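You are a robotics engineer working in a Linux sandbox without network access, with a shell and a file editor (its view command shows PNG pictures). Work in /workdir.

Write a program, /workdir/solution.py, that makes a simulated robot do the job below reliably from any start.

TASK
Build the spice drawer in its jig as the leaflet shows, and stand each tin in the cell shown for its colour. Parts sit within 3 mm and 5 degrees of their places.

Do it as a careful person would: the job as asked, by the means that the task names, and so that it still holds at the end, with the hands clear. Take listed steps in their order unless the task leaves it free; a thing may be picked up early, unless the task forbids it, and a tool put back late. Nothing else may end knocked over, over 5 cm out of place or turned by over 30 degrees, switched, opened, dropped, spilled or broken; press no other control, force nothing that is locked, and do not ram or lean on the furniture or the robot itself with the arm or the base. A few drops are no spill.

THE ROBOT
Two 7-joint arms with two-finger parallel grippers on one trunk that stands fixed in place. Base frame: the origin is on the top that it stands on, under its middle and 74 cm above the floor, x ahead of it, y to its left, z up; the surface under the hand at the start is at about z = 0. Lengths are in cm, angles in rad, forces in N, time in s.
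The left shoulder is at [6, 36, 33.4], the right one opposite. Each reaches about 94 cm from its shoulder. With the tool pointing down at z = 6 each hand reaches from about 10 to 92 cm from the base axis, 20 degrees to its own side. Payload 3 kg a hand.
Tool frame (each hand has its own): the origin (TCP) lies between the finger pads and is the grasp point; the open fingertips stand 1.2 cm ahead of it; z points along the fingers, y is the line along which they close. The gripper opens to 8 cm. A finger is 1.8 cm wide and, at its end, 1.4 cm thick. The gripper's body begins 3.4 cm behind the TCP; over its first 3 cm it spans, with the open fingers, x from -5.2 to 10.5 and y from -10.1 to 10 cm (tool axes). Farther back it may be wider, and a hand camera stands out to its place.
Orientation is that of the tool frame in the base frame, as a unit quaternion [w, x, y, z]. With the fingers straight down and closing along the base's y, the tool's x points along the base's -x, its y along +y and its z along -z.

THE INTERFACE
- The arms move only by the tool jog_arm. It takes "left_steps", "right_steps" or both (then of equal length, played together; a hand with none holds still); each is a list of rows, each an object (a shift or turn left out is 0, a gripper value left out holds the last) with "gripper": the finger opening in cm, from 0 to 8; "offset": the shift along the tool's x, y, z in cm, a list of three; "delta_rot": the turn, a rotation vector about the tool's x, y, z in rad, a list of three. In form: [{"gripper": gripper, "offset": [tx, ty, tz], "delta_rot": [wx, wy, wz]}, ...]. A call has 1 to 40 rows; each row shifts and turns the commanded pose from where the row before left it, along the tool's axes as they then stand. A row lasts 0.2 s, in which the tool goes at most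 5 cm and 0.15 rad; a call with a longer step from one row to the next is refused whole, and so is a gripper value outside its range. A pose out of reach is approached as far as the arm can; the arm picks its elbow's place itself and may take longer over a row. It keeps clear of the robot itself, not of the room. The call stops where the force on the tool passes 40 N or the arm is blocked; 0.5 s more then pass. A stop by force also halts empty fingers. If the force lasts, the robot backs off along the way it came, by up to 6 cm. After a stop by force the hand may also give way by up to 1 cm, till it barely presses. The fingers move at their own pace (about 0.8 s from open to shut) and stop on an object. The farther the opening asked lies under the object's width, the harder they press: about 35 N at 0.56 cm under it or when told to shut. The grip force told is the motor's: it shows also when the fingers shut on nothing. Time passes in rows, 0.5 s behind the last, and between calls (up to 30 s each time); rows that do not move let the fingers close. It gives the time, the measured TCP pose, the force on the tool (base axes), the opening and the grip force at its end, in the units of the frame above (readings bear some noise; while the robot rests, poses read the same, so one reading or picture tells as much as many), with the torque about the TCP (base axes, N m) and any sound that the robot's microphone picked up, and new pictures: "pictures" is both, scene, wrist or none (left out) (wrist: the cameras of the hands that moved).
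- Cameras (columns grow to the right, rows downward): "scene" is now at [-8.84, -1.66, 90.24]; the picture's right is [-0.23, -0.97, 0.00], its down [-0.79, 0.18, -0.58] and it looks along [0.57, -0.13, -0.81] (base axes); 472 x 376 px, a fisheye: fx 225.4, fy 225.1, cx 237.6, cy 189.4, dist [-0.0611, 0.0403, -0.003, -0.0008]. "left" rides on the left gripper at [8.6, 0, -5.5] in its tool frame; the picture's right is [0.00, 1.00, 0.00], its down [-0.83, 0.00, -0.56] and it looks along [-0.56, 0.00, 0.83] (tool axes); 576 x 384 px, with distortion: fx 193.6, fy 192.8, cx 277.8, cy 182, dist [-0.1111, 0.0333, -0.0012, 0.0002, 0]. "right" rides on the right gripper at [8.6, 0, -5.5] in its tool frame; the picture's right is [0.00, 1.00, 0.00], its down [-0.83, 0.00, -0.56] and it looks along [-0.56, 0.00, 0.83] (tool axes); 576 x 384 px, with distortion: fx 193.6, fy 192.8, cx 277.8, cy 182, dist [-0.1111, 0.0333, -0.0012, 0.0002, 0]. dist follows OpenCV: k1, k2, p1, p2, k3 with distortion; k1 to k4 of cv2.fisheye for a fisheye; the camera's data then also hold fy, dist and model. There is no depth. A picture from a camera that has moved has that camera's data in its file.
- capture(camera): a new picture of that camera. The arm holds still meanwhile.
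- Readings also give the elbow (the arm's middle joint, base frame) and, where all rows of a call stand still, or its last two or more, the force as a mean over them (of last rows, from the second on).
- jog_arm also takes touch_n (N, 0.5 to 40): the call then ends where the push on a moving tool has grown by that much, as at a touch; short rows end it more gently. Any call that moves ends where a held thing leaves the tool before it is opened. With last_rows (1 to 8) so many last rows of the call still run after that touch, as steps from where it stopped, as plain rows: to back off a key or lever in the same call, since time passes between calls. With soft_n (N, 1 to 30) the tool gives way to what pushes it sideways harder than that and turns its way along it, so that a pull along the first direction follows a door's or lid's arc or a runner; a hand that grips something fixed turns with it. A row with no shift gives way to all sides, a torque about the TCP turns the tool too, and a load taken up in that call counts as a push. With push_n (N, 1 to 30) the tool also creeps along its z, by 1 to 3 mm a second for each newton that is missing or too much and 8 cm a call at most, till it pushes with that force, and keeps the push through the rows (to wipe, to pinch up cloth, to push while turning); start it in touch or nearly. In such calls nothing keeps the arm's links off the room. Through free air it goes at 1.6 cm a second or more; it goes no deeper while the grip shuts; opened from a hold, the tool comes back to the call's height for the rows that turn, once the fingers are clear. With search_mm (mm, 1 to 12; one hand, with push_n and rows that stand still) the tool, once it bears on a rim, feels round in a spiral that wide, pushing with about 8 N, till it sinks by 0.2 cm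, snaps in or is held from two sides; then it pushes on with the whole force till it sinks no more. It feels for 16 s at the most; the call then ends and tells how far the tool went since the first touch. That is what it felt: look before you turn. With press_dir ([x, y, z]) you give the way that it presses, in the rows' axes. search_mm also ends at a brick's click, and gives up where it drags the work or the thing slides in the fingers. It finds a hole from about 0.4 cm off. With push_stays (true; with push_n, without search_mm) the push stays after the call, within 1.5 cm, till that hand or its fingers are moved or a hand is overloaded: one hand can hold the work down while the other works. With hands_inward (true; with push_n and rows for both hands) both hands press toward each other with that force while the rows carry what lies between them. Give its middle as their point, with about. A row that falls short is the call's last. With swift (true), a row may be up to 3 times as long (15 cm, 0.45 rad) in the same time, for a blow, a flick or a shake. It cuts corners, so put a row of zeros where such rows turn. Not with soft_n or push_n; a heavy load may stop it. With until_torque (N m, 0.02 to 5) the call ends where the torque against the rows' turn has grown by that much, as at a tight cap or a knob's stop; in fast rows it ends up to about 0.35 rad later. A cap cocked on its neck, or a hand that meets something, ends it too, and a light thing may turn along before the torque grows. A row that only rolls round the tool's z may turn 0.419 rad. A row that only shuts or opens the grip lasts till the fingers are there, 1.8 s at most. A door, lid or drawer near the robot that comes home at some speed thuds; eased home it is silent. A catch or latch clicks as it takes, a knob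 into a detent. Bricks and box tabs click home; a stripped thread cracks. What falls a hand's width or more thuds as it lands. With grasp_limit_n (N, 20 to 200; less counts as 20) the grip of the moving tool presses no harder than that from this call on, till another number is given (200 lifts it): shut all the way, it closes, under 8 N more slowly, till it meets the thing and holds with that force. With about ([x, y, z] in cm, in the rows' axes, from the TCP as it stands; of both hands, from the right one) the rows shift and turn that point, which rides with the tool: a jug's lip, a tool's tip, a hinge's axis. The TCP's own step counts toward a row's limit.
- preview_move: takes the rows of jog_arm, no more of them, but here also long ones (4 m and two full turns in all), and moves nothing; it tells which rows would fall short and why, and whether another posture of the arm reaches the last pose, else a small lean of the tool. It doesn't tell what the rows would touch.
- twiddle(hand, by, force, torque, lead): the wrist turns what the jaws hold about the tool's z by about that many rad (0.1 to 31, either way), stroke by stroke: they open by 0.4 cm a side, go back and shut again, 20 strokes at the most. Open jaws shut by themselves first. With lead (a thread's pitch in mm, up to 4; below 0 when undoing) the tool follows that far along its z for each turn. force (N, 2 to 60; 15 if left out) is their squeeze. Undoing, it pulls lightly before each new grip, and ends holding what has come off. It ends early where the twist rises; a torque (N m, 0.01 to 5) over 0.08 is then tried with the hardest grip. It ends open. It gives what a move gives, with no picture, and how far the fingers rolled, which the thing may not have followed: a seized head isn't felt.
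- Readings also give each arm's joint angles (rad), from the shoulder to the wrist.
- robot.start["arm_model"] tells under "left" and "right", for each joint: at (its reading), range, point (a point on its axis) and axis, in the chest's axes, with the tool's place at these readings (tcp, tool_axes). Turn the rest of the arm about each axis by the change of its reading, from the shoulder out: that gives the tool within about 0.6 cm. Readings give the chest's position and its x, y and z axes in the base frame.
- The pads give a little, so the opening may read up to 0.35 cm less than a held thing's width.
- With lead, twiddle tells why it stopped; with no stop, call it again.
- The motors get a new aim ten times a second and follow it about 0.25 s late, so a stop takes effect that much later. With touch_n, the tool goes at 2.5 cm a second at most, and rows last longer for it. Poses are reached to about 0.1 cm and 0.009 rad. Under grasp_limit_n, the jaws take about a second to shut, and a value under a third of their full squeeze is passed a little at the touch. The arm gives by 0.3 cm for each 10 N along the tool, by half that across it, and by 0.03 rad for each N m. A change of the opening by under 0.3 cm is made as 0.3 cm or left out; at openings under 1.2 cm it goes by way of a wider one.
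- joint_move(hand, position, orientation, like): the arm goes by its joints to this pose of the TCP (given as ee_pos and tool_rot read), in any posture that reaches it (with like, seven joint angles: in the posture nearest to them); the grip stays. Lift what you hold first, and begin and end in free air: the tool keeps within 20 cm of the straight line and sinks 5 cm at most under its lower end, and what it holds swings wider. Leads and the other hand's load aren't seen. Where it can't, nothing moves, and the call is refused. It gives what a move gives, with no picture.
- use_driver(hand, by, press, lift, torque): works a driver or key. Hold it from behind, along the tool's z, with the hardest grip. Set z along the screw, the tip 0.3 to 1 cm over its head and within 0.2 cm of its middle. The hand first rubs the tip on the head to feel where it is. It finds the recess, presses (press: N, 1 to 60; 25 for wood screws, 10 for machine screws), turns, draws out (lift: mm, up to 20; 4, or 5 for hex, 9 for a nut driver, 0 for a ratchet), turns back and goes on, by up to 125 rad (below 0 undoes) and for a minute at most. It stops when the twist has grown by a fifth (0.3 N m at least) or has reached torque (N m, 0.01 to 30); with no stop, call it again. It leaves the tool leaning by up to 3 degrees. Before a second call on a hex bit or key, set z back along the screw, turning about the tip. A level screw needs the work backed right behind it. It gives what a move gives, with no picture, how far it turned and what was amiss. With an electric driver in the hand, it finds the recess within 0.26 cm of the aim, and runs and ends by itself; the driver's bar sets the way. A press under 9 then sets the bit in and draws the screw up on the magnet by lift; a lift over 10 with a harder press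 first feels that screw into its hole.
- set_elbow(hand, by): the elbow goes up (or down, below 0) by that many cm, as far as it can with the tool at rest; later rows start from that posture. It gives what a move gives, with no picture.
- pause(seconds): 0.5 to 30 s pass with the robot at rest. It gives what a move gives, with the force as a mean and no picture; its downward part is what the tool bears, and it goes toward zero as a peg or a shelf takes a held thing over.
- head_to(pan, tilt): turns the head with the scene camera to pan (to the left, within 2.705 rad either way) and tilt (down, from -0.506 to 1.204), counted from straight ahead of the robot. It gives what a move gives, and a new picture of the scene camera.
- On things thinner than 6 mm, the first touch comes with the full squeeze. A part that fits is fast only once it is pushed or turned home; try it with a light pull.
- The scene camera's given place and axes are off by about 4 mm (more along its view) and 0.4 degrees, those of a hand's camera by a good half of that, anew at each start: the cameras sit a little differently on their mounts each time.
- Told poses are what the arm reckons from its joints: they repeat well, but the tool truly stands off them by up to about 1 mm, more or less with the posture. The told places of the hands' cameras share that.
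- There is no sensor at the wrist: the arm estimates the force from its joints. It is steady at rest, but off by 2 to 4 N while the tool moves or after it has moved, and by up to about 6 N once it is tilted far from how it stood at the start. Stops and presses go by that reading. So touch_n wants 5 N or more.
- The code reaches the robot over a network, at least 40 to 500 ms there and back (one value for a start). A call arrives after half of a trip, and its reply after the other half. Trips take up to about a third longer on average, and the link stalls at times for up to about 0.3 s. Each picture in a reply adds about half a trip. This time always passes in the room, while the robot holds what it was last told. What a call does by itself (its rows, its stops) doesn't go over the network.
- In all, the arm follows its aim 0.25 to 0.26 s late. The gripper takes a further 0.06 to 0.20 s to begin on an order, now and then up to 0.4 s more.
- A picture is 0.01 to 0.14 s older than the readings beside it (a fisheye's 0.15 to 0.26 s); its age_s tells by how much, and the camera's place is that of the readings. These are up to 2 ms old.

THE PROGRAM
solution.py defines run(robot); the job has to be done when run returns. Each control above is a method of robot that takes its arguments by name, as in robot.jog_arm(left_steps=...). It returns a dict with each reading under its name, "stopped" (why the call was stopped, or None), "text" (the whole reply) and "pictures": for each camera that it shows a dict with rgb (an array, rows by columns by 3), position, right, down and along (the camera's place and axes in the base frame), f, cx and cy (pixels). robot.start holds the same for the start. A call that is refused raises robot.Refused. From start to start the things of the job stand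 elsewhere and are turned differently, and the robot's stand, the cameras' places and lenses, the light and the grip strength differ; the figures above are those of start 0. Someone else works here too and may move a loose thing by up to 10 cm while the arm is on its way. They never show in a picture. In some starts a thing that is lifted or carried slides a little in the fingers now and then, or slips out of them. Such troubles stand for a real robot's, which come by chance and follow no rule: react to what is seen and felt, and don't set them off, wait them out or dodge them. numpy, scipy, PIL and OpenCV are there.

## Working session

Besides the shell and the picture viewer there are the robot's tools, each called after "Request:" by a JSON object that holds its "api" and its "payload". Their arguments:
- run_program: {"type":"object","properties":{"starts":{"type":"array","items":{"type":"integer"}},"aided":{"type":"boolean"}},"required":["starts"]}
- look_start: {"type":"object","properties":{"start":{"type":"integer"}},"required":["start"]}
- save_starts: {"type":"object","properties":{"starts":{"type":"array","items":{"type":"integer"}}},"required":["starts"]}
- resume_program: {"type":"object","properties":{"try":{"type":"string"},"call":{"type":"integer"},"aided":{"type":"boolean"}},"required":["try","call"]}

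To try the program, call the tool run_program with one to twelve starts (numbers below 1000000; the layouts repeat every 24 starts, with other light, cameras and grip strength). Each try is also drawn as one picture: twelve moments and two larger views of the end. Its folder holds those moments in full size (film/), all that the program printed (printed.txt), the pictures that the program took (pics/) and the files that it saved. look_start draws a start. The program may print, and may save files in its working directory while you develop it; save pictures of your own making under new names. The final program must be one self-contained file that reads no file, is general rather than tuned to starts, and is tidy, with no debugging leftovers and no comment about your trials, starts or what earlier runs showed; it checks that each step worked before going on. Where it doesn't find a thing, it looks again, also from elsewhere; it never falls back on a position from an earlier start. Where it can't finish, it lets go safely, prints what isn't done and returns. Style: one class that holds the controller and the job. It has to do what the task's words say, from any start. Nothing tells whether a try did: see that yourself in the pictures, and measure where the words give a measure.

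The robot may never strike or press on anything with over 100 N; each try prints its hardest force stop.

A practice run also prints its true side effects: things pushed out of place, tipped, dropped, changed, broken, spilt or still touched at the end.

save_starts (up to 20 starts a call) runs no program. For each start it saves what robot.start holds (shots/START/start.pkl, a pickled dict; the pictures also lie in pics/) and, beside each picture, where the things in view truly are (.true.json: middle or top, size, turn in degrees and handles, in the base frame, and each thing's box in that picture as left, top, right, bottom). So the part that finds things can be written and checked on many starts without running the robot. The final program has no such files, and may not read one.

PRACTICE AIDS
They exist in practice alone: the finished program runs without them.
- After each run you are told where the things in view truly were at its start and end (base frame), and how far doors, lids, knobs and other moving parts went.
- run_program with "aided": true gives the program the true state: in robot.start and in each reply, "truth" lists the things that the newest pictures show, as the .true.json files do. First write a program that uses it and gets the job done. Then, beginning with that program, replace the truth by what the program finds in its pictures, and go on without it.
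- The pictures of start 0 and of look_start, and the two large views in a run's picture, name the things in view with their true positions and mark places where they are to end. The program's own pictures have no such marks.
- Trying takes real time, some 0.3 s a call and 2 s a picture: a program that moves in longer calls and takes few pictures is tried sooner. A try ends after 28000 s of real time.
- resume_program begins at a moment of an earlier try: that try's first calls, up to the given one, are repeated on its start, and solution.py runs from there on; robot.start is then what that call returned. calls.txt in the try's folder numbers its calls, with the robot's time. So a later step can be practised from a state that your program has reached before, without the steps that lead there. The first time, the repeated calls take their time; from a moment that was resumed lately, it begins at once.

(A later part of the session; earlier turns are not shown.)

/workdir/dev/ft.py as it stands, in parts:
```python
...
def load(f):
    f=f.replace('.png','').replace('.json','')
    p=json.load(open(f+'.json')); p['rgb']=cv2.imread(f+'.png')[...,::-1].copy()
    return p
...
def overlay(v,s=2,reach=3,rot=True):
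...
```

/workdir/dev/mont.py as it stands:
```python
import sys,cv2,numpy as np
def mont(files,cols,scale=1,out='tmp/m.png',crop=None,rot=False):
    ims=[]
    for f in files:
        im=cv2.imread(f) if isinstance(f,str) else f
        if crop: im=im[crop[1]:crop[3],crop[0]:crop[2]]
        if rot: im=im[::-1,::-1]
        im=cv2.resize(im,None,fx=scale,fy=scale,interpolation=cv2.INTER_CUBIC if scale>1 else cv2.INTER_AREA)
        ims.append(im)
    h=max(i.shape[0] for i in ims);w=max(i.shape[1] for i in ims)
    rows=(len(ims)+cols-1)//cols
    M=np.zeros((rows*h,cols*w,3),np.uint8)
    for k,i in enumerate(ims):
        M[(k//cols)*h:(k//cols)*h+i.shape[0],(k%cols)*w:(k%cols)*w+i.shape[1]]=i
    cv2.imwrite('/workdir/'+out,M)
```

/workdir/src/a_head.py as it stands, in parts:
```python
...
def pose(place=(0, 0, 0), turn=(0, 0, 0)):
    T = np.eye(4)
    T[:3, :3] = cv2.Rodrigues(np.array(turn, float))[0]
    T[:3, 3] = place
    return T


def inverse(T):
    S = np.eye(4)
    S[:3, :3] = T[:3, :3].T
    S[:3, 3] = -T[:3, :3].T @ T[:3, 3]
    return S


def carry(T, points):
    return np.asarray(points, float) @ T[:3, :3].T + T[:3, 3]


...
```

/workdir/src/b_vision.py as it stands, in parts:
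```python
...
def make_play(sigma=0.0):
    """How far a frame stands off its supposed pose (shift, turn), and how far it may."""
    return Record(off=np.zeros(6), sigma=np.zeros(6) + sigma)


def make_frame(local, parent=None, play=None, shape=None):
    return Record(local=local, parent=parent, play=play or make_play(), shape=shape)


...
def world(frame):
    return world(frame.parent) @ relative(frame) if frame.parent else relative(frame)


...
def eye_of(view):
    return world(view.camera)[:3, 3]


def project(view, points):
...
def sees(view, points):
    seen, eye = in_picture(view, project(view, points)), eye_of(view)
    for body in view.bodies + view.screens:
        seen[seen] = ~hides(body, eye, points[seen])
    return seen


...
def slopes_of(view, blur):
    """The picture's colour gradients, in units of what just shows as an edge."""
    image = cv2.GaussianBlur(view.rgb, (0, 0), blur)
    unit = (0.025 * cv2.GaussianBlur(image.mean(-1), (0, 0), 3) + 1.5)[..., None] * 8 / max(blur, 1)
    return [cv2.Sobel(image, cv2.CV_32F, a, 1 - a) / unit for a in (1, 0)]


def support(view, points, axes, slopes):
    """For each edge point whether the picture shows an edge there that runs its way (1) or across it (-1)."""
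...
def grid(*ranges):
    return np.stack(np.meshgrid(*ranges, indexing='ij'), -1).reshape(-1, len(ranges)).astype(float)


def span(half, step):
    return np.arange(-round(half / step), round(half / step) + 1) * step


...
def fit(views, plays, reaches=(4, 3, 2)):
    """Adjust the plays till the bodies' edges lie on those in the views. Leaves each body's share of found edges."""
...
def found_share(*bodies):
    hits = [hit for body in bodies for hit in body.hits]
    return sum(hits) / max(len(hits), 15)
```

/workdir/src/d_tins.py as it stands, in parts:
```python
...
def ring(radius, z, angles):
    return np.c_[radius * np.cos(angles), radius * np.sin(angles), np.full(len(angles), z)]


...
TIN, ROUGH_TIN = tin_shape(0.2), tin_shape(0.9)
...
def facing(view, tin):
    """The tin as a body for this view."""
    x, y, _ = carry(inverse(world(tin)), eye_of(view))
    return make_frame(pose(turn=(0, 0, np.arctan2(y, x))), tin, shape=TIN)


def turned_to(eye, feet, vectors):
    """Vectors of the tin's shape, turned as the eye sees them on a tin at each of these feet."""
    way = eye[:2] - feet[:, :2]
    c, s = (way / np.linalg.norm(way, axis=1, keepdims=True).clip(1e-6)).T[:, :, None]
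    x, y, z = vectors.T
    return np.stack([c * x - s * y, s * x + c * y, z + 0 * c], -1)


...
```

```bash
cd /workdir/dev && cat > n2.py <<'E'
exec(open('/workdir/dev/ft.py').read())
S=[s for f in sorted(glob.glob('/workdir/tmp/ts_*.pkl')) for s in pickle.load(open(f,'rb'))]
if __name__=='__main__':
  for s in S:
    if s['cell'] is None: continue
    t=s['truth']; e=eye_of(s['view']); d=(e-s['est'])[:2]; d/=np.linalg.norm(d)
    print(s['run'][4:],s['n'],s['hand'][0],s['ok'],'est-cell',(s['est']-s['cell'])[:2].round(2),'cell-nom',(s['cell'][:2]-s['nom']).round(2),*(['true-nom',(np.array(t['centre'][:2])-s['nom']).round(2),'est-true',(s['est'][:2]-t['centre'][:2]).round(2),'toward eye %.2f'%((s['est'][:2]-t['centre'][:2])@d),t['name']] if t else []))
E
python n2.py
```

```text
start1 358 r True est-cell [ 0.18 -0.04] cell-nom [0.14 0.13] true-nom [0.1 0.1] est-true [ 0.21 -0.01] toward eye 0.21 paprika tin
start1 374 r True est-cell [ 0.04 -0.03] cell-nom [0.1  0.06] true-nom [0.1 0.1] est-true [ 0.04 -0.07] toward eye 0.07 sage tin
start1 392 l True est-cell [-0.01  0.03] cell-nom [0.14 0.01] true-nom [0.1 0. ] est-true [0.04 0.03] toward eye 0.02 turmeric tin
start1 410 r True est-cell [-0.01 -0.18] cell-nom [-0.    0.05] true-nom [0.1 0.1] est-true [-0.11 -0.22] toward eye 0.25 pepper tin
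start1 426 r True est-cell [0.02 0.09] cell-nom [-0.01  0.02] true-nom [0.1 0.2] est-true [-0.09 -0.09] toward eye 0.11 mace tin
start1 443 r True est-cell [-0.02 -0.44] cell-nom [-0.04  0.01] true-nom [-0.1  0.1] est-true [ 0.04 -0.53] toward eye 0.53 juniper tin
start1 449 r False est-cell [-0.02  0.16] cell-nom [-0.02  0.01] true-nom [0.  0.5] est-true [-0.04 -0.33] toward eye 0.33 juniper tin
start1 484 l True est-cell [0.01 0.05] cell-nom [0.08 0.13] true-nom [0.1 0.1] est-true [-0.02  0.08] toward eye 0.08 salt tin
start1 502 r True est-cell [ 0.01 -0.03] cell-nom [0.   0.06]
start1 518 r True est-cell [-0.04  0.01] cell-nom [-0.02  0.11]
start1 537 l True est-cell [ 0.11 -0.06] cell-nom [0.08 0.1 ]
start15 349 r True est-cell [-0.   0.3] cell-nom [-0.12  0.1 ] true-nom [-0.1  0.2] est-true [-0.03  0.2 ] toward eye -0.19 paprika tin
start15 355 r True est-cell [-0.1  -0.21] cell-nom [-0.1  0.1] true-nom [-0.2 -0.1] est-true [ 0.   -0.02] toward eye 0.02 paprika tin
start15 361 r True est-cell [ 0.01 -0.02] cell-nom [-0.13  0.1 ] true-nom [-0.1  0.2] est-true [-0.01 -0.11] toward eye 0.11 paprika tin
start15 377 r True est-cell [ 0.06 -0.04] cell-nom [-0.07  0.06] true-nom [0. 0.] est-true [-0.01  0.02] toward eye 0.01 sage tin
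start15 393 r True est-cell [ 0.03 -0.09] cell-nom [-0.09  0.09] true-nom [-0.1  0. ] est-true [0.04 0.  ] toward eye -0.04 turmeric tin
start15 409 r True est-cell [0.04 0.06] cell-nom [-0.09  0.05] true-nom [0.  0.1] est-true [-0.05  0.01] toward eye 0.02 pepper tin
start15 425 r True est-cell [ 0.03 -0.05] cell-nom [-0.11  0.07] true-nom [-0.1  0. ] est-true [0.03 0.02] toward eye -0.03 mace tin
start15 441 r True est-cell [ 0.06 -0.05] cell-nom [-0.11  0.07] true-nom [-0.1  0.1] est-true [ 0.05 -0.08] toward eye 0.07 juniper tin
start15 457 r True est-cell [-0.01  0.23] cell-nom [-0.11  0.11] true-nom [-0.1  0.2] est-true [-0.02  0.14] toward eye -0.13 salt tin
start15 463 r True est-cell [-0.03 -0.01] cell-nom [-0.11  0.13] true-nom [-0.1  0. ] est-true [-0.04  0.12] toward eye -0.11 salt tin
start15 479 r True est-cell [0.1  0.16] cell-nom [-0.12  0.1 ]
start15 495 r True est-cell [-0.05 -0.05] cell-nom [-0.1  0.1]
start15 555 r True est-cell [0.08 0.05] cell-nom [-0.09  0.14]
start17 469 l True est-cell [0.15 0.16] cell-nom [ 0.07 -0.1 ] true-nom [0.1 0.1] est-true [ 0.12 -0.04] toward eye -0.07 paprika tin
start17 475 l True est-cell [0.21 0.07] cell-nom [ 0.1  -0.06] true-nom [0.2 0. ] est-true [0.11 0.01] toward eye -0.02 paprika tin
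start17 481 l True est-cell [0.14 0.05] cell-nom [ 0.1  -0.09] true-nom [0.1 0. ] est-true [ 0.14 -0.04] toward eye -0.08 paprika tin
start17 500 r True est-cell [-0.08 -0.07] cell-nom [-0.01 -0.07] true-nom [-0.2 -0.1] est-true [ 0.1  -0.04] toward eye 0.11 sage tin
start17 516 r True est-cell [-0.1  -0.07] cell-nom [-0.03 -0.08] true-nom [-0.2 -0.1] est-true [ 0.07 -0.06] toward eye 0.08 turmeric tin
start17 532 r True est-cell [ 0.   -0.09] cell-nom [-0.17 -0.07] true-nom [ 0.  -0.1] est-true [-0.17 -0.07] toward eye 0.08 pepper tin
start17 548 r True est-cell [ 0.02 -0.  ] cell-nom [-0.09 -0.06] true-nom [-0.1  0.1] est-true [ 0.03 -0.16] toward eye 0.12 mace tin
start17 564 r True est-cell [0.05 0.  ] cell-nom [-0.04 -0.09] true-nom [0.  0.1] est-true [ 0.01 -0.19] toward eye 0.19 juniper tin
start17 580 r True est-cell [-0.06 -0.07] cell-nom [-0.06 -0.07] true-nom [-0.1  0.1] est-true [-0.02 -0.25] toward eye 0.25 salt tin
start17 599 l True est-cell [0.25 0.12] cell-nom [ 0.09 -0.1 ]
start17 605 l True est-cell [0.25 0.14] cell-nom [ 0.12 -0.07]
start17 611 l True est-cell [-0.03  0.19] cell-nom [ 0.12 -0.02]
start17 629 r True est-cell [-0.06 -0.03] cell-nom [-0.02 -0.06]
start17 645 r True est-cell [ 0.02 -0.09] cell-nom [ 0.   -0.09]
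start2 409 r True est-cell [-0.07  0.02] cell-nom [-0.08 -0.15] true-nom [-0.1 -0.1] est-true [-0.05 -0.02] toward eye -0.00 paprika tin
start2 425 r True est-cell [-0.07  0.08] cell-nom [-0.07 -0.09] true-nom [-0.1  0.1] est-true [-0.04 -0.11] toward eye 0.11 sage tin
start2 441 r True est-cell [0.01 0.05] cell-nom [-0.12 -0.11] true-nom [-0.1  0.1] est-true [-0.01 -0.16] toward eye 0.16 turmeric tin
start2 457 r True est-cell [0.13 0.11] cell-nom [-0.12 -0.06] true-nom [0.  0.1] est-true [ 0.01 -0.05] toward eye 0.05 pepper tin
start2 474 r True est-cell [0.04 0.11] cell-nom [-0.16  0.01] true-nom [-0.1  0.2] est-true [-0.03 -0.08] toward eye 0.08 mace tin
start2 490 r True est-cell [0.03 0.04] cell-nom [-0.1  -0.06] true-nom [0.  0.1] est-true [-0.07 -0.13] toward eye 0.13 juniper tin
start2 506 r True est-cell [-0.11  0.03] cell-nom [-0.09 -0.09] true-nom [-0.2  0. ] est-true [ 0.   -0.06] toward eye 0.06 salt tin
start2 522 r True est-cell [-0.02  0.08] cell-nom [-0.1  -0.08]
start2 538 r True est-cell [0.03 0.17] cell-nom [-0.14 -0.02]
start2 554 r True est-cell [ 0.1 -0.1] cell-nom [-0.11  0.07]
start8 393 r True est-cell [-0.01  0.04] cell-nom [-0.16  0.03] true-nom [0. 0.] est-true [-0.17  0.07] toward eye 0.18 paprika tin
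start8 409 r True est-cell [-0.06 -0.06] cell-nom [-0.23 -0.15] true-nom [-0.2 -0.1] est-true [-0.09 -0.11] toward eye 0.12 sage tin
start8 425 r True est-cell [-0.02  0.03] cell-nom [-0.21 -0.17] true-nom [-0.1  0. ] est-true [-0.13 -0.14] toward eye 0.16 turmeric tin
start8 441 r True est-cell [0.03 0.01] cell-nom [-0.26 -0.16] true-nom [-0.1  0. ] est-true [-0.13 -0.15] toward eye 0.16 pepper tin
start9 349 r True est-cell [-0.08 -0.12] cell-nom [-0.12 -0.09] true-nom [-0.2  0. ] est-true [ 0.01 -0.21] toward eye 0.18 paprika tin
start9 409 r True est-cell [-0.01  0.14] cell-nom [-0.16 -0.01] true-nom [-0.1  0.1] est-true [-0.07  0.02] toward eye -0.01 sage tin
start9 425 r True est-cell [-0.18 -0.14] cell-nom [-0.13 -0.  ] true-nom [-0.2  0. ] est-true [-0.12 -0.14] toward eye 0.17 turmeric tin
start9 431 r True est-cell [-0.05  0.01] cell-nom [-0.17  0.01] true-nom [-0.1  0.1] est-true [-0.12 -0.08] toward eye 0.11 turmeric tin
start9 447 r True est-cell [-0.16  0.05] cell-nom [-0.14  0.01] true-nom [-0.2  0.2] est-true [-0.09 -0.15] toward eye 0.17 pepper tin
start9 463 r True est-cell [-0.17  0.02] cell-nom [-0.12  0.06] true-nom [-0.1  0.2] est-true [-0.19 -0.12] toward eye 0.19 mace tin
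start9 479 r True est-cell [-0.09 -0.07] cell-nom [-0.18 -0.01] true-nom [-0.2  0.1] est-true [-0.07 -0.18] toward eye 0.18 juniper tin
start9 497 l True est-cell [-0.1  -0.08] cell-nom [-0.05  0.12] true-nom [-0.2  0. ] est-true [0.05 0.03] toward eye -0.05 salt tin
start9 515 r True est-cell [-0.05 -0.04] cell-nom [-0.17  0.02]
start9 531 r True est-cell [-0.13  0.09] cell-nom [-0.14  0.03]
start9 547 r True est-cell [-0.07  0.01] cell-nom [-0.18  0.  ]
```

```bash
cd /workdir/dev && cat > n3.py <<'E'
__name__='x'
exec(open('/workdir/dev/n2.py').read())
def crop(v,p,s=5,half=55,ov=True):
    v.rgb=v.rgb.astype(np.float32)
    im=overlay(v,s,rot=False) if ov else cv2.resize(v.rgb.astype(np.uint8)[...,::-1],None,fx=s,fy=s,interpolation=cv2.INTER_CUBIC)
    c=(project(v,p+[0,0,5])*s).astype(int); h=half*s
    im=np.pad(im,((h,h),(h,h),(0,0)))
    return im[c[1]:c[1]+2*h,c[0]:c[0]+2*h][::-1,::-1].copy()
if sys.argv[0].endswith('n3.py'):
  ims=[]
  for s in S:
    if (s['run'][4:],s['n']) in [('start1',443),('start1',410),('start17',580),('start1',430),('start1',472),('start15',349)]:
        ims.append(crop(s['view'],s['est'],5,48))
  mont(ims,3,1)
E
python n3.py && echo ok
```

```text
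ok
```

View /workdir/tmp/m.png

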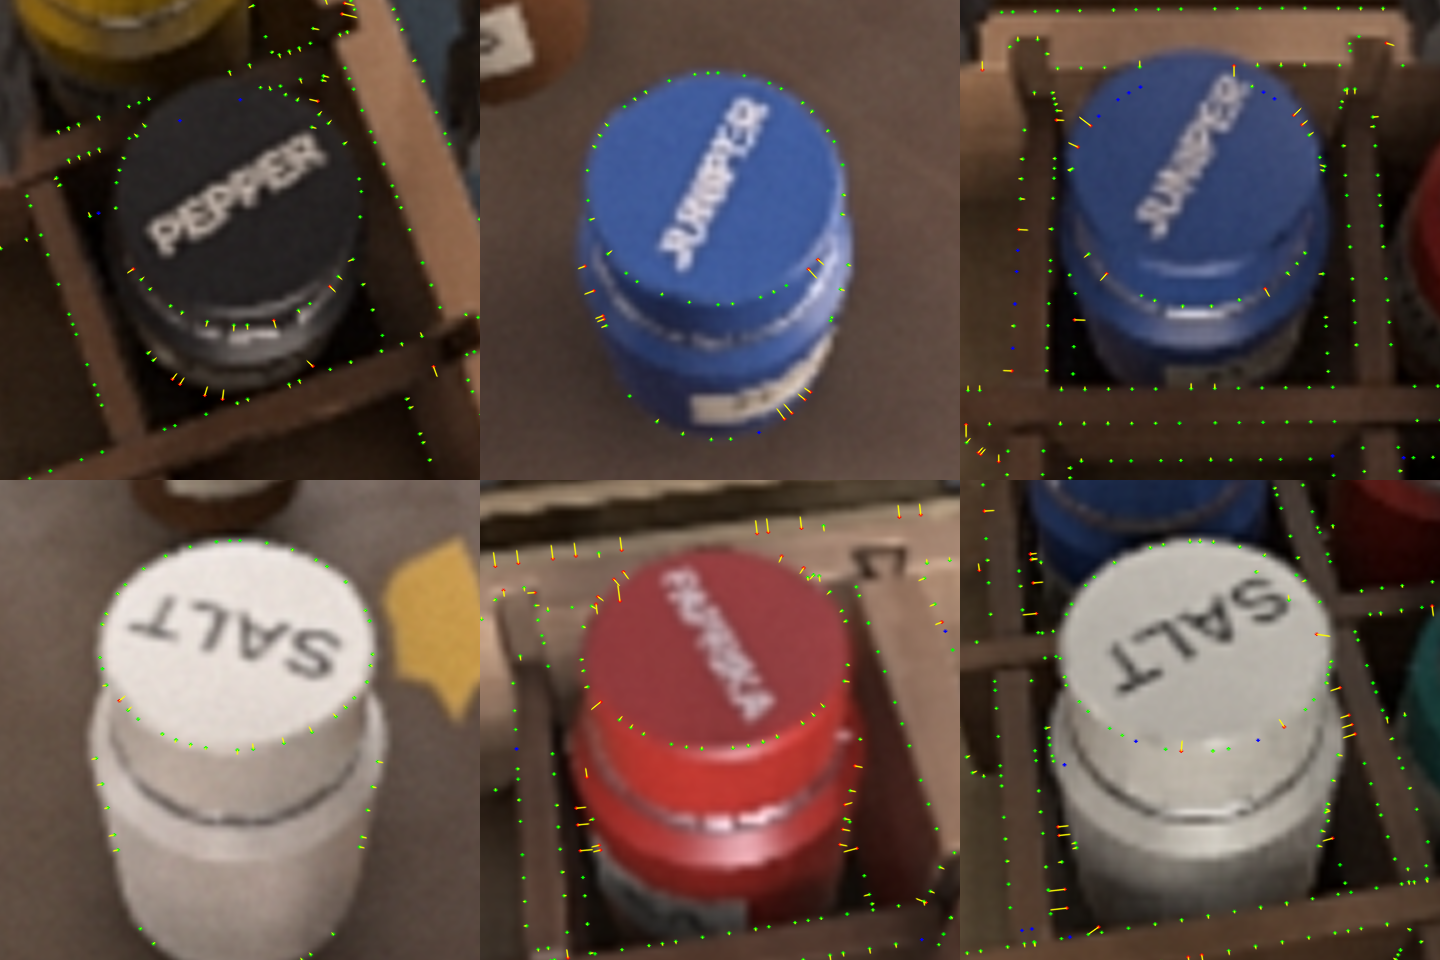

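```bash
cd /workdir/dev && cat > n4.py <<'E'
__name__='x'
exec(open('/workdir/dev/n3.py').read())
def shape2(step,arcs,sides):
    points, axes = [], []
    for radius, z, mid, half in arcs:
        for angles in np.array_split(mid+span(half, step / radius), max(1,round(half * 1.3))):
            points.append(ring(radius, z, angles)); axes.append(ring(1, 0, angles + np.pi / 2))
    for radius, z, half in sides:
        for y in (-radius, radius):
            points.append(grid([0], [y], z + span(half, step))); axes.append(np.tile([0, 0, 1.0], (len(points[-1]), 1)))
    lines = np.repeat(np.arange(len(points)), [len(p) for p in points])
    return Record(points=np.concatenate(points), axes=np.concatenate(axes), lines=lines, blocks=TIN.blocks)
def sight(s,shape):
    v=s['view']; v.rgb=v.rgb.astype(np.float32); x,y,z=s['prior']; reach=.5 if s['built'] else 1.6
    v.bodies=[]; v.screens=[b for b in v.screens]
    feet=grid(x+span(reach,.1),y+span(reach,.1),[z])
    eye=eye_of(v); sl=slopes_of(v,1.0)
    P=turned_to(eye,feet,shape.points)+feet[:,None]; A=turned_to(eye,feet,shape.axes)
    v.bodies=list(s['built']); vis=sees(v,P[len(P)//2])
    sc=support(v,P[:,vis],A[:,vis],sl).mean(1)
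    f=make_frame(pose(feet[sc.argmax()]),play=make_play((.3,.3,.03,0,0,0)),shape=TIN)
    b=facing(v,f); b.shape=shape; v.bodies=[b]; keep=v.screens; v.screens=keep+list(s['built'])
    fit([v],[f.play],(2,2)); v.screens=keep
    return world(f)[:3,3],sc.max(),found_share(b)
def ev(shape,show=False):
    R=[]
    for s in S:
        t=s['truth']
        if not t or not (s['ok'] or s['built']): continue
        p,sc,sh=sight(s,shape); e=eye_of(s['view']); d=(e-p)[:2]; d/=np.linalg.norm(d); er=p[:2]-t['centre'][:2]; e0=s['est'][:2]-t['centre'][:2]
        R.append((bool(s['built']),er@d,er[0]*d[1]-er[1]*d[0],e0@d,sc,sh))
        if show: print(s['run'][4:],s['n'],s['hand'][0],t['name'][:6],np.round(R[-1],2))
    R=np.array(R,float)
    for k in (0,1):
        r=R[R[:,0]==k]; print('cell' if k else 'table',len(r),'mean',r[:,1:4].mean(0),'sd',r[:,1:4].std(0),'max',abs(r[:,1:4]).max(0),'min sc',r[:,4:].min(0))
if sys.argv[0].endswith('n4.py'):
  for r,h in ((1.87,1.9),(1.9,1.9),(1.9,2.2),(1.93,1.9)):
    print(r,h); ev(shape2(.15,[(r,6.9,np.pi,h)],[(2.3,2.5,1.9),(1.9,6.05,.5)]))
  ev(shape2(.15,[(1.9,6.9,np.pi,1.9)],[(2.3,2.5,1.9),(1.9,6.05,.5)]),True)
E
time python n4.py | cut -c1-150; python - <<'E'
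import pickle
for r in (9,15,1,2,8,17):
    st,log=pickle.load(open(f'/workdir/runs/024_start{r}/log.pkl','rb'))
    T=[x[2]['truth'] for x in log if isinstance(x[2],dict) and 'truth' in x[2]]
    D={}
    for t in T[len(T)//2:]:
        for q in t:
            if 'tin' not in q['name']: D[(q['name'],round(q['centre'][0]/2),round(q['centre'][1]/2))]=q['centre'][:2]
    print(r,[(k[0][:8],v) for k,v in sorted(D.items())][:14])
E
```

```text
1.87 1.9
table 40 mean [0.123 0.015 0.076] sd [0.098 0.097 0.105] max [0.298 0.236 0.213] min sc [0.319 0.692]
cell 46 mean [0.082 0.027 0.089] sd [0.093 0.065 0.126] max [0.24  0.258 0.529] min sc [0.372 0.708]
1.9 1.9
table 40 mean [0.16  0.02  0.076] sd [0.1   0.098 0.105] max [0.337 0.248 0.213] min sc [0.322 0.565]
cell 46 mean [0.121 0.03  0.09 ] sd [0.099 0.058 0.126] max [0.399 0.157 0.529] min sc [0.377 0.609]
1.9 2.2
table 40 mean [0.158 0.017 0.076] sd [0.101 0.1   0.105] max [0.335 0.254 0.213] min sc [0.334 0.621]
cell 46 mean [0.117 0.027 0.089] sd [0.093 0.068 0.126] max [0.261 0.259 0.529] min sc [0.394 0.724]
1.93 1.9
table 40 mean [0.194 0.022 0.076] sd [0.099 0.095 0.105] max [0.36  0.246 0.213] min sc [0.314 0.694]
cell 46 mean [0.153 0.03  0.09 ] sd [0.092 0.059 0.126] max [0.311 0.16  0.529] min sc [0.395 0.739]
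start1 345 r paprik [ 0.    0.15 -0.04  0.11  0.44  0.88]
start1 358 r paprik [ 1.    0.11 -0.06  0.21  0.46  0.96]
start1 362 r sage t [ 0.    0.19 -0.1   0.15  0.42  1.  ]
start1 374 r sage t [ 1.    0.07 -0.02  0.07  0.41  0.92]
start1 380 l turmer [ 0.    0.05  0.22 -0.06  0.79  0.95]
start1 392 l turmer [1.   0.02 0.09 0.02 0.66 0.84]
start1 398 r pepper [ 0.    0.27 -0.03  0.08  0.5   0.84]
start1 410 r pepper [1.   0.18 0.03 0.25 0.56 0.95]
start1 414 r mace t [0.   0.21 0.04 0.09 0.75 0.94]
start1 426 r mace t [1.   0.18 0.08 0.11 0.69 0.94]
start1 430 r junipe [ 0.    0.24 -0.01  0.18  0.69  0.92]
start1 443 r junipe [1.   0.15 0.01 0.53 0.72 0.96]
start1 449 r junipe [1.   0.22 0.02 0.33 0.68 0.97]
start1 472 l salt t [ 0.    0.02  0.17 -0.08  0.82  0.94]
start1 484 l salt t [1.   0.13 0.03 0.08 0.81 0.94]
start15 337 r paprik [ 0.    0.24 -0.    0.17  0.71  0.97]
start15 349 r paprik [ 1.    0.09  0.05 -0.19  0.65  0.83]
start15 355 r paprik [ 1.    0.04 -0.    0.02  0.65  0.94]
start15 361 r paprik [1.   0.17 0.02 0.11 0.66 0.97]
start15 365 r sage t [ 0.    0.01 -0.03  0.03  0.39  0.95]
start15 377 r sage t [1.   0.02 0.03 0.01 0.44 0.88]
start15 381 r turmer [ 0.    0.1  -0.05  0.07  0.4   1.  ]
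start15 393 r turmer [ 1.   -0.03  0.02 -0.04  0.47  0.91]
start15 397 r pepper [ 0.    0.05  0.03 -0.03  0.58  0.88]
start15 409 r pepper [ 1.   -0.06 -0.07  0.02  0.6   0.79]
start15 413 r mace t [ 0.    0.06  0.09 -0.03  0.7   0.91]
start15 425 r mace t [ 1.   -0.06  0.03 -0.03  0.73  0.79]
start15 429 r junipe [ 0.    0.02 -0.01 -0.05  0.73  0.87]
start15 441 r junipe [ 1.    0.1  -0.03  0.07  0.7   0.86]
start15 445 r salt t [0.   0.16 0.09 0.08 0.85 1.  ]
start15 457 r salt t [ 1.    0.04  0.04 -0.13  0.83  1.  ]
start15 463 r salt t [ 1.   -0.01  0.07 -0.11  0.82  0.97]
start17 453 l paprik [ 0.   -0.09  0.01 -0.1   0.6   0.8 ]
start17 469 l paprik [ 1.   -0.09  0.08 -0.07  0.71  0.77]
start17 475 l paprik [ 1.   -0.01  0.05 -0.02  0.68  0.82]
start17 481 l paprik [ 1.   -0.05  0.08 -0.08  0.71  0.79]
start17 487 r sage t [ 0.    0.09 -0.17  0.12  0.35  0.87]
start17 500 r sage t [1.   0.13 0.03 0.11 0.4  1.  ]
start17 504 r turmer [ 0.    0.23 -0.07  0.2   0.42  0.96]
start17 516 r turmer [1.   0.1  0.05 0.08 0.46 0.96]
start17 520 r pepper [ 0.    0.14 -0.06  0.16  0.32  0.96]
start17 532 r pepper [ 1.    0.1  -0.16  0.09  0.38  0.61]
start17 536 r mace t [ 0.    0.2  -0.09  0.12  0.82  0.88]
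start17 548 r mace t [ 1.    0.17 -0.1   0.12  0.7   0.91]
start17 552 r junipe [ 0.    0.3  -0.09  0.17  0.68  0.91]
start17 564 r junipe [1.   0.27 0.01 0.19 0.67 0.95]
start17 568 r salt t [ 0.    0.34 -0.04  0.18  0.84  0.97]
start17 580 r salt t [ 1.    0.25 -0.04  0.25  0.84  1.  ]
start2 397 r paprik [0.   0.16 0.   0.09 0.68 0.97]
start2 409 r paprik [ 1.    0.19  0.06 -0.01  0.74  0.85]
start2 413 r sage t [ 0.    0.31 -0.04  0.21  0.75  0.92]
start2 425 r sage t [1.   0.18 0.02 0.11 0.76 0.94]
start2 429 r turmer [0.   0.24 0.03 0.19 0.78 1.  ]
start2 441 r turmer [ 1.    0.18 -0.01  0.16  0.78  1.  ]
start2 445 r pepper [0.   0.25 0.05 0.13 0.48 0.97]
start2 457 r pepper [ 1.    0.06 -0.03  0.05  0.55  0.8 ]
start2 461 r mace t [ 0.    0.26 -0.03  0.17  0.77  0.94]
start2 474 r mace t [1.   0.09 0.04 0.08 0.74 0.89]
start2 478 r junipe [ 0.    0.18 -0.03  0.08  0.75  0.88]
start2 490 r junipe [1.   0.23 0.05 0.13 0.7  0.94]
start2 494 r salt t [ 0.    0.14 -0.01  0.05  0.74  0.73]
start2 506 r salt t [ 1.    0.17 -0.02  0.06  0.78  0.91]
start8 381 r paprik [0.   0.07 0.06 0.05 0.68 0.92]
start8 393 r paprik [1.   0.2  0.04 0.18 0.69 0.9 ]
start8 397 r sage t [0.   0.2  0.14 0.17 0.65 0.88]
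start8 409 r sage t [1.   0.12 0.1  0.12 0.75 0.82]
start8 413 r turmer [0.   0.2  0.08 0.19 0.76 0.8 ]
start8 425 r turmer [1.   0.16 0.12 0.16 0.78 0.86]
start8 429 r pepper [0.   0.26 0.19 0.2  0.54 0.94]
start8 441 r pepper [1.   0.19 0.14 0.16 0.54 0.82]
start8 462 l mace t [ 0.   -0.01  0.06 -0.2   0.65  0.98]
start9 336 r paprik [0.   0.06 0.21 0.05 0.43 0.57]
start9 349 r paprik [1.   0.19 0.12 0.18 0.45 0.96]
start9 397 r sage t [0.   0.21 0.13 0.11 0.65 1.  ]
start9 409 r sage t [ 1.    0.15  0.1  -0.01  0.75  1.  ]
start9 413 r turmer [ 0.    0.13  0.11 -0.02  0.73  1.  ]
start9 425 r turmer [1.   0.18 0.07 0.17 0.79 0.96]
start9 431 r turmer [1.   0.13 0.09 0.11 0.78 0.93]
start9 435 r pepper [0.   0.3  0.05 0.09 0.44 0.71]
start9 447 r pepper [1.   0.4  0.04 0.17 0.51 0.71]
start9 451 r mace t [0.   0.2  0.08 0.1  0.77 0.94]
start9 463 r mace t [1.   0.21 0.08 0.19 0.68 0.86]
start9 467 r junipe [0.   0.2  0.12 0.01 0.74 0.87]
start9 479 r junipe [1.   0.23 0.09 0.18 0.73 0.97]
start9 485 l salt t [ 0.    0.07 -0.25 -0.21  0.62  0.98]
start9 497 l salt t [ 1.    0.06 -0.02 -0.05  0.78  0.95]
table 40 mean [0.16  0.02  0.076] sd [0.1   0.098 0.105] max [0.337 0.248 0.213] min sc [0.322 0.565]
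cell 46 mean [0.121 0.03  0.09 ] sd [0.099 0.058 0.126] max [0.399 0.157 0.529] min sc [0.377 0.609]
9 [('drawer b', [47.6, 2.0]), ('drawer s', [39.6, -13.3]), ('drawer s', [39.5, 17.3]), ('long div', [35.2, 2.0]), ('long div', [41.2, 2.0]), ('short di', [29.0, 45.6]), ('short di', [33.6, 45.6]), ('short di', [40.7, -7.0]), ('short di', [40.7, -1.0]), ('short di', [40.7, 5.0]), ('short di', [40.6, 10.9]), ('short di', [40.6, 11.0])]
15 [('drawer b', [47.5, -3.0]), ('drawer s', [39.5, -18.3]), ('drawer s', [39.5, 12.4]), ('long div', [35.2, -3.0]), ('long div', [35.2, -2.9]), ('long div', [41.2, -3.0]), ('short di', [29.0, 40.7]), ('short di', [34.6, 40.7]), ('short di', [40.6, -12.0]), ('short di', [40.6, -6.0]), ('short di', [40.6, 0.0]), ('short di', [40.6, 6.0])]
1 [('drawer b', [47.7, 7.0]), ('drawer s', [39.7, -8.3]), ('drawer s', [39.7, 22.4]), ('long div', [35.3, 7.1]), ('long div', [41.3, 7.1]), ('short di', [29.0, 50.7]), ('short di', [33.0, 47.0]), ('short di', [31.0, 50.9]), ('short di', [40.8, -1.9]), ('short di', [40.8, 4.1]), ('short di', [40.8, 10.1]), ('short di', [40.7, 16.1])]
2 [('drawer b', [47.5, 6.9]), ('drawer b', [47.5, 7.0]), ('drawer s', [39.5, -8.3]), ('drawer s', [39.6, 22.3]), ('long div', [35.2, 6.9]), ('long div', [35.2, 7.0]), ('long div', [41.2, 7.0]), ('short di', [29.0, 50.7]), ('short di', [30.9, 50.8]), ('short di', [32.9, 46.9]), ('short di', [32.9, 47.0]), ('short di', [31.0, 50.7]), ('short di', [40.6, -2.0]), ('short di', [40.6, 4.0])]
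8 [('drawer b', [42.5, 6.9]), ('drawer s', [34.5, -8.3]), ('drawer s', [34.5, 22.3]), ('long div', [30.2, 6.9]), ('long div', [36.2, 6.9]), ('short di', [31.4, 50.6]), ('short di', [35.6, -2.1]), ('short di', [35.6, 3.9]), ('short di', [35.6, 9.9]), ('short di', [35.6, 15.9])]
17 [('drawer b', [42.7, -3.0]), ('drawer b', [42.7, -2.9]), ('drawer s', [34.7, -18.3]), ('drawer s', [34.7, 12.4]), ('long div', [30.4, -3.0]), ('long div', [30.4, -2.8]), ('long div', [36.4, -3.0]), ('long div', [36.4, -2.9]), ('short di', [24.0, 36.9]), ('short di', [24.0, 40.7]), ('short di', [34.4, 40.7]), ('short di', [35.8, -11.9]), ('short di', [35.8, -5.9]), ('short di', [35.8, 0.1])]
real	0m26.623s
user	0m23.809s
sys	0m2.885s
```

```bash
cd /workdir/dev && cat > n5.py <<'E'
__name__='x'
exec(open('/workdir/dev/n4.py').read())
import copy
SH={'start1':(.1,.08),'start15':(-.08,.02),'start17':(.11,.06),'start2':(-.08,-.03),'start8':(-.08,-.1),'start9':(-.05,0)}
OUT=shape2(.15,[(1.87,6.8,np.pi,2.0)],[(2.3,2.5,1.9),(1.9,6.05,.5)])
def near(shape,T,p,r):
    k=np.linalg.norm(carry(T,shape.points)[:,:2]-p[:2],axis=1)<r
    return Record(blocks=shape.blocks,points=shape.points[k],axes=shape.axes[k],lines=shape.lines[k])
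def ev2(sig,r):
    R=[]
    for s in S:
        t=s['truth']
        if not t or not s['built']: continue
        s=copy.deepcopy(s); v=s['view']; jig=s['built'][0]; cell=carry(inverse(world(jig)),s['cell'])
        p,_,_=sight(s,OUT)
        f=make_frame(pose(p),play=make_play((.3,.3,.03,0,0,0)),shape=TIN); b=facing(v,f); b.shape=OUT
        v.bodies=[b]+[make_frame(pose(),B,shape=near(B.shape,world(B),p,r)) for B in s['built']]
        v.camera.play.sigma=np.array(sig,float)
        fit([v],[f.play,v.camera.play]+[B.play for B in s['built']],(3,2))
        m=(world(f)[:3,3]-carry(world(jig),cell))[:2]; tr=np.array(t['centre'][:2])-s['nom']-SH[s['run'][4:]]
        d=(eye_of(v)-p)[:2]; d/=np.linalg.norm(d); er=m-tr; e0=(s['est']-s['cell'])[:2]-tr
        R.append((er@d,er[0]*d[1]-er[1]*d[0],e0@d,e0[0]*d[1]-e0[1]*d[0],tr@d,tr[0]*d[1]-tr[1]*d[0]))
    R=np.array(R); print(sig,r,'mean',R.mean(0),'sd',R.std(0),'max',abs(R).max(0))
for sig in ((0,)*6,(.08,.04,.04,.0015,.0015,.0015),(.15,.15,.15,.004,.004,.004)):
  for r in (5,99): ev2(sig,r)
E
time python n5.py
```

```text
(0, 0, 0, 0, 0, 0) 5 mean [-0.027 -0.014  0.077 -0.027 -0.073  0.063] sd [0.08  0.068 0.102 0.085 0.103 0.084] max [0.236 0.172 0.461 0.224 0.419 0.222]
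(0, 0, 0, 0, 0, 0) 99 mean [-0.008 -0.032  0.077 -0.027 -0.073  0.063] sd [0.074 0.07  0.102 0.085 0.103 0.084] max [0.171 0.205 0.461 0.224 0.419 0.222]
(0.08, 0.04, 0.04, 0.0015, 0.0015, 0.0015) 5 mean [-0.022 -0.013  0.077 -0.027 -0.073  0.063] sd [0.085 0.068 0.102 0.085 0.103 0.085] max [0.231 0.172 0.461 0.224 0.419 0.224]
(0.08, 0.04, 0.04, 0.0015, 0.0015, 0.0015) 99 mean [-0.006 -0.028  0.078 -0.027 -0.073  0.063] sd [0.079 0.07  0.102 0.085 0.103 0.085] max [0.193 0.19  0.461 0.224 0.419 0.225]
(0.15, 0.15, 0.15, 0.004, 0.004, 0.004) 5 mean [-0.011 -0.014  0.078 -0.027 -0.073  0.063] sd [0.094 0.068 0.102 0.085 0.103 0.085] max [0.252 0.175 0.461 0.224 0.418 0.227]
(0.15, 0.15, 0.15, 0.004, 0.004, 0.004) 99 mean [-0.008 -0.021  0.078 -0.028 -0.073  0.063] sd [0.091 0.072 0.102 0.085 0.102 0.085] max [0.238 0.175 0.461 0.224 0.419 0.229]
real	1m29.840s
user	1m55.758s
sys	0m0.915s
```

```bash
cd /workdir && cat > dev/lg.py <<'E'
"""python dev/lg.py RUN a b [truth-substring]"""
import pickle,sys
st,log=pickle.load(open(f'/workdir/runs/{sys.argv[1]}/log.pkl','rb'))
for k in range(int(sys.argv[2])-1,min(len(log),int(sys.argv[3]))):
    n,kw,r=log[k]; h='right' if 'right_steps' in kw or kw.get('camera')=='right' else 'left'
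    a=' '.join(f'{a}={b}' if not isinstance(b,list) else f'{a[0]}x{len(b)}'+(str(b[0]) if 'gripper' in b[0] else '') for a,b in kw.items())
    if not isinstance(r,dict) or n!='jog_arm': print(k+1,n,a)
    else: print(k+1,a,'t',r['time_s'],r[h+'_ee_pos'],'F',r[h+'_wrist_force'],'M',r[h+'_torque'],'w',r[h+'_width'],(r['stopped'] or '')[11:70])
    if len(sys.argv)>4 and isinstance(r,dict) and n=='jog_arm':
        for t in r.get('truth',[]):
            if sys.argv[4] in t['name']: print('       ',t['name'],t['centre'],t['yaw'],t['tilt'],t['foot_top_z'])
E
python dev/lg.py 024_start17 595 611; python dev/lg.py 024_start17 85 88;  python dev/lg.py 024_start29 112 124 back; python - <<'E'
import pickle
st,log=pickle.load(open('/workdir/runs/024_start29/log.pkl','rb'))
print(log[-1][2]['truth'][:3]); print(pickle.load(open('/workdir/runs/024_start17/log.pkl','rb'))[1][600][2]['text'])
E
```

```text
595 lx10 touch_n=10 t 972.4 [33.28, -3.1, 8.78] F [0.2, -1.3, -0.5] M [-0.11, 0.04, 0.17] w 3.67 
596 lx10 touch_n=7 t 974.8 [33.32, -3.04, 7.58] F [0.3, -0.8, 0.0] M [0.06, -0.17, 0.08] w 3.67 row 9 (left hand): the force on the tool changed by as much
597 lx1{'gripper': 4.6} t 975.8 [33.31, -3.04, 7.57] F [0.0, -0.6, -0.5] M [0.04, -0.21, 0.09] w 4.67 
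598 lx4 t 977.1 [33.33, -3.05, 12.58] F [0.3, -0.2, -1.2] M [0.04, -0.07, -0.08] w 4.67 
599 capture camera=left
600 lx8 t 980.0 [33.67, -3.21, 8.86] F [-4.8, 6.6, 34.5] M [0.2, -1.33, 0.27] w 4.65 
601 lx1{'gripper': 0.0} t 980.9 [33.7, -3.23, 8.83] F [-1.0, -0.2, 0.8] M [0.02, -0.18, -0.09] w 4.45 row 1 (left hand): the force on the tool passed its limit a
602 lx7 touch_n=10 t 982.9 [33.45, -3.35, 8.87] F [-0.1, -1.3, 0.1] M [0.01, 0.0, 0.15] w 4.45 
603 lx1{'gripper': 4.6} t 983.7 [33.47, -3.33, 8.87] F [-0.1, -1.2, 0.1] M [-0.01, 0.0, 0.15] w 4.45 
604 lx4 t 985.1 [33.46, -3.3, 13.86] F [1.7, -0.6, -1.2] M [0.15, 0.07, 0.08] w 4.45 
605 capture camera=left
606 lx8 t 988.0 [33.68, -2.99, 8.87] F [-0.9, -1.0, 0.9] M [0.15, -0.14, 0.03] w 4.45 
607 lx1{'gripper': 0.0} t 989.2 [33.73, -3.06, 9.15] F [0.3, -1.2, 6.2] M [0.05, 0.02, 0.11] w 0.0 
608 lx9 touch_n=10 t 991.9 [33.37, -3.19, 9.15] F [0.9, 0.1, 0.0] M [-0.18, 0.12, -0.01] w 0.0 row 9 (left hand): the force on the tool changed by as much
609 lx1{'gripper': 4.6} t 993.0 [33.49, -3.17, 9.24] F [0.9, -0.2, 4.0] M [-0.05, -0.01, 0.09] w 4.58 
610 lx4 t 994.4 [33.36, -3.15, 14.21] F [-0.5, -0.7, -1.2] M [0.29, -0.05, -0.16] w 4.58 
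611 capture camera=left
85 lx1{'gripper': 0.0} t 159.5 [33.61, 12.25, 11.01] F [0.0, 1.0, 0.0] M [-0.08, 0.13, -0.06] w 0.0 
86 lx1 touch_n=12 t 160.4 [33.7, 12.2, 10.25] F [0.6, 0.2, 1.1] M [-0.14, -0.09, -0.03] w 0.0 
87 lx15 touch_n=12 t 163.9 [33.71, 12.3, 7.2] F [0.4, 0.0, 0.6] M [-0.06, 0.08, -0.01] w 0.0 row 15 (left hand): the force on the tool passed its limit 
88 lx2 t 164.9 [33.67, 12.28, 10.97] F [0.3, 0.5, 0.0] M [-0.01, -0.04, -0.01] w 0.0 
112 lx15 touch_n=12 t 225.2 [38.62, -13.38, 7.29] F [-0.5, 0.9, 1.2] M [-0.24, -0.2, 0.02] w 0.0 row 15 (left hand): the force on the tool changed by as muc
        drawer back [37.5, 30.9, 3.2] 0.0 0 [0.6, 5.8]
113 lx2 t 226.4 [38.58, -13.26, 11.0] F [0.2, 0.0, 0.3] M [-0.06, -0.1, -0.05] w 0.0 
        drawer back [37.5, 30.9, 3.2] 0.0 0 [0.6, 5.8]
114 lx1{'gripper': 2.5999999999999996} t 227.7 [38.59, -13.28, 10.98] F [0.2, -0.2, 0.6] M [-0.04, -0.11, -0.06] w 2.61 
        drawer back [37.5, 30.9, 3.2] 0.0 0 [0.6, 5.8]
115 preview_move lx19
116 lx19 t 232.6 [37.39, 30.92, 9.74] F [-0.3, 0.6, 1.1] M [-0.24, -0.16, 0.11] w 2.61 
        drawer back [37.5, 30.9, 3.2] 0.0 0 [0.6, 5.8]
117 capture camera=left
118 lx1 t 234.1 [37.53, 30.86, 7.6] F [0.0, 2.0, -0.3] M [-0.36, -0.01, 0.19] w 2.61 
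        drawer back [37.5, 30.9, 3.2] 0.0 0 [0.6, 5.8]
119 lx5 touch_n=10 t 235.9 [37.5, 30.89, 5.23] F [0.3, 0.5, 1.2] M [-0.13, -0.17, 0.07] w 2.61 
        drawer back [37.5, 30.9, 3.2] 0.0 0 [0.6, 5.8]
120 lx1{'gripper': 0.0} t 237.3 [37.49, 30.89, 5.21] F [0.2, 0.5, 1.4] M [-0.14, -0.09, 0.02] w 1.17 
        drawer back [37.5, 30.9, 3.2] 0.0 0 [0.6, 5.8]
121 capture camera=left
122 lx5 t 239.3 [37.43, 30.9, 10.18] F [0.1, 1.6, -0.5] M [-0.42, -0.13, -0.19] w 0.0 row 4 (left hand): the held thing left the tool; the comman
        drawer back [37.5, 30.9, 3.2] 0.0 0 [0.6, 5.8]
123 lx1{'gripper': 0.0} t 240.2 [37.43, 30.89, 10.18] F [0.2, 1.5, -0.5] M [-0.41, -0.13, -0.19] w 0.0 
        drawer back [37.5, 30.9, 3.2] 0.0 0 [0.6, 5.8]
124 preview_move lx6
[{'name': 'drawer side', 'centre': [39.5, 17.3, 3.4], 'size': [20.8, 1.2, 5.2], 'yaw': 0.0, 'tilt': 0, 'foot_top_z': [0.8, 6.0]}, {'name': 'drawer side', 'centre': [39.5, -13.3, 3.4], 'size': [20.8, 1.2, 5.2], 'yaw': 0.0, 'tilt': 180, 'foot_top_z': [0.8, 6.0]}, {'name': 'drawer back', 'centre': [37.5, 30.9, 3.2], 'size': [30.5, 1.2, 5.2], 'yaw': 0.0, 'tilt': 0, 'foot_top_z': [0.6, 5.8]}]
time_s: 980.9
left_ee_pos: [33.7, -3.23, 8.83]
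left_tool_rot: [-0.091, 0.629, 0.763, 0.117]
left_wrist_force: [-1.0, -0.2, 0.8]
left_mean force: [-3.4, 6.76, 35.61]
left_torque: [0.02, -0.18, -0.09]
left_width: 4.45
left_grasp_force: 0.0
left_joint angles: [-0.26, 1.159, 1.351, 2.176, -1.269, 1.459, 0.428]
left_elbow: [36.7, 35.78, 44.4]
right_ee_pos: [30.04, -61.99, 34.98]
right_tool_rot: [0.002, 0.25, 0.968, -0.003]
right_wrist_force: [0.5, 2.6, 0.7]
right_mean force: [-0.01, 3.05, 0.91]
right_torque: [-0.33, 0.01, 0.1]
right_width: 4.58
right_grasp_force: 0.0
right_joint angles: [1.621, 0.77, -2.538, 2.601, 0.431, 1.241, -0.702]
right_elbow: [9.8, -18.69, 60.8]
left joints allow a turn about the tool's z of: [4.014, -2.094]
chest position: [-0.0, 0.02, 33.39]
chest axes: [[1.0, 0.0, 0.0], [0.0, 1.0, 0.0001], [0.0, -0.0001, 1.0]]
head pan, tilt: [-0.552, 1.164]
stops so far: 2, the hardest at 40 N
stopped in row 1 (left hand): the force on the tool passed its limit at 40 N (the readings are from after the stop); the commanded pose is now the measured one
```

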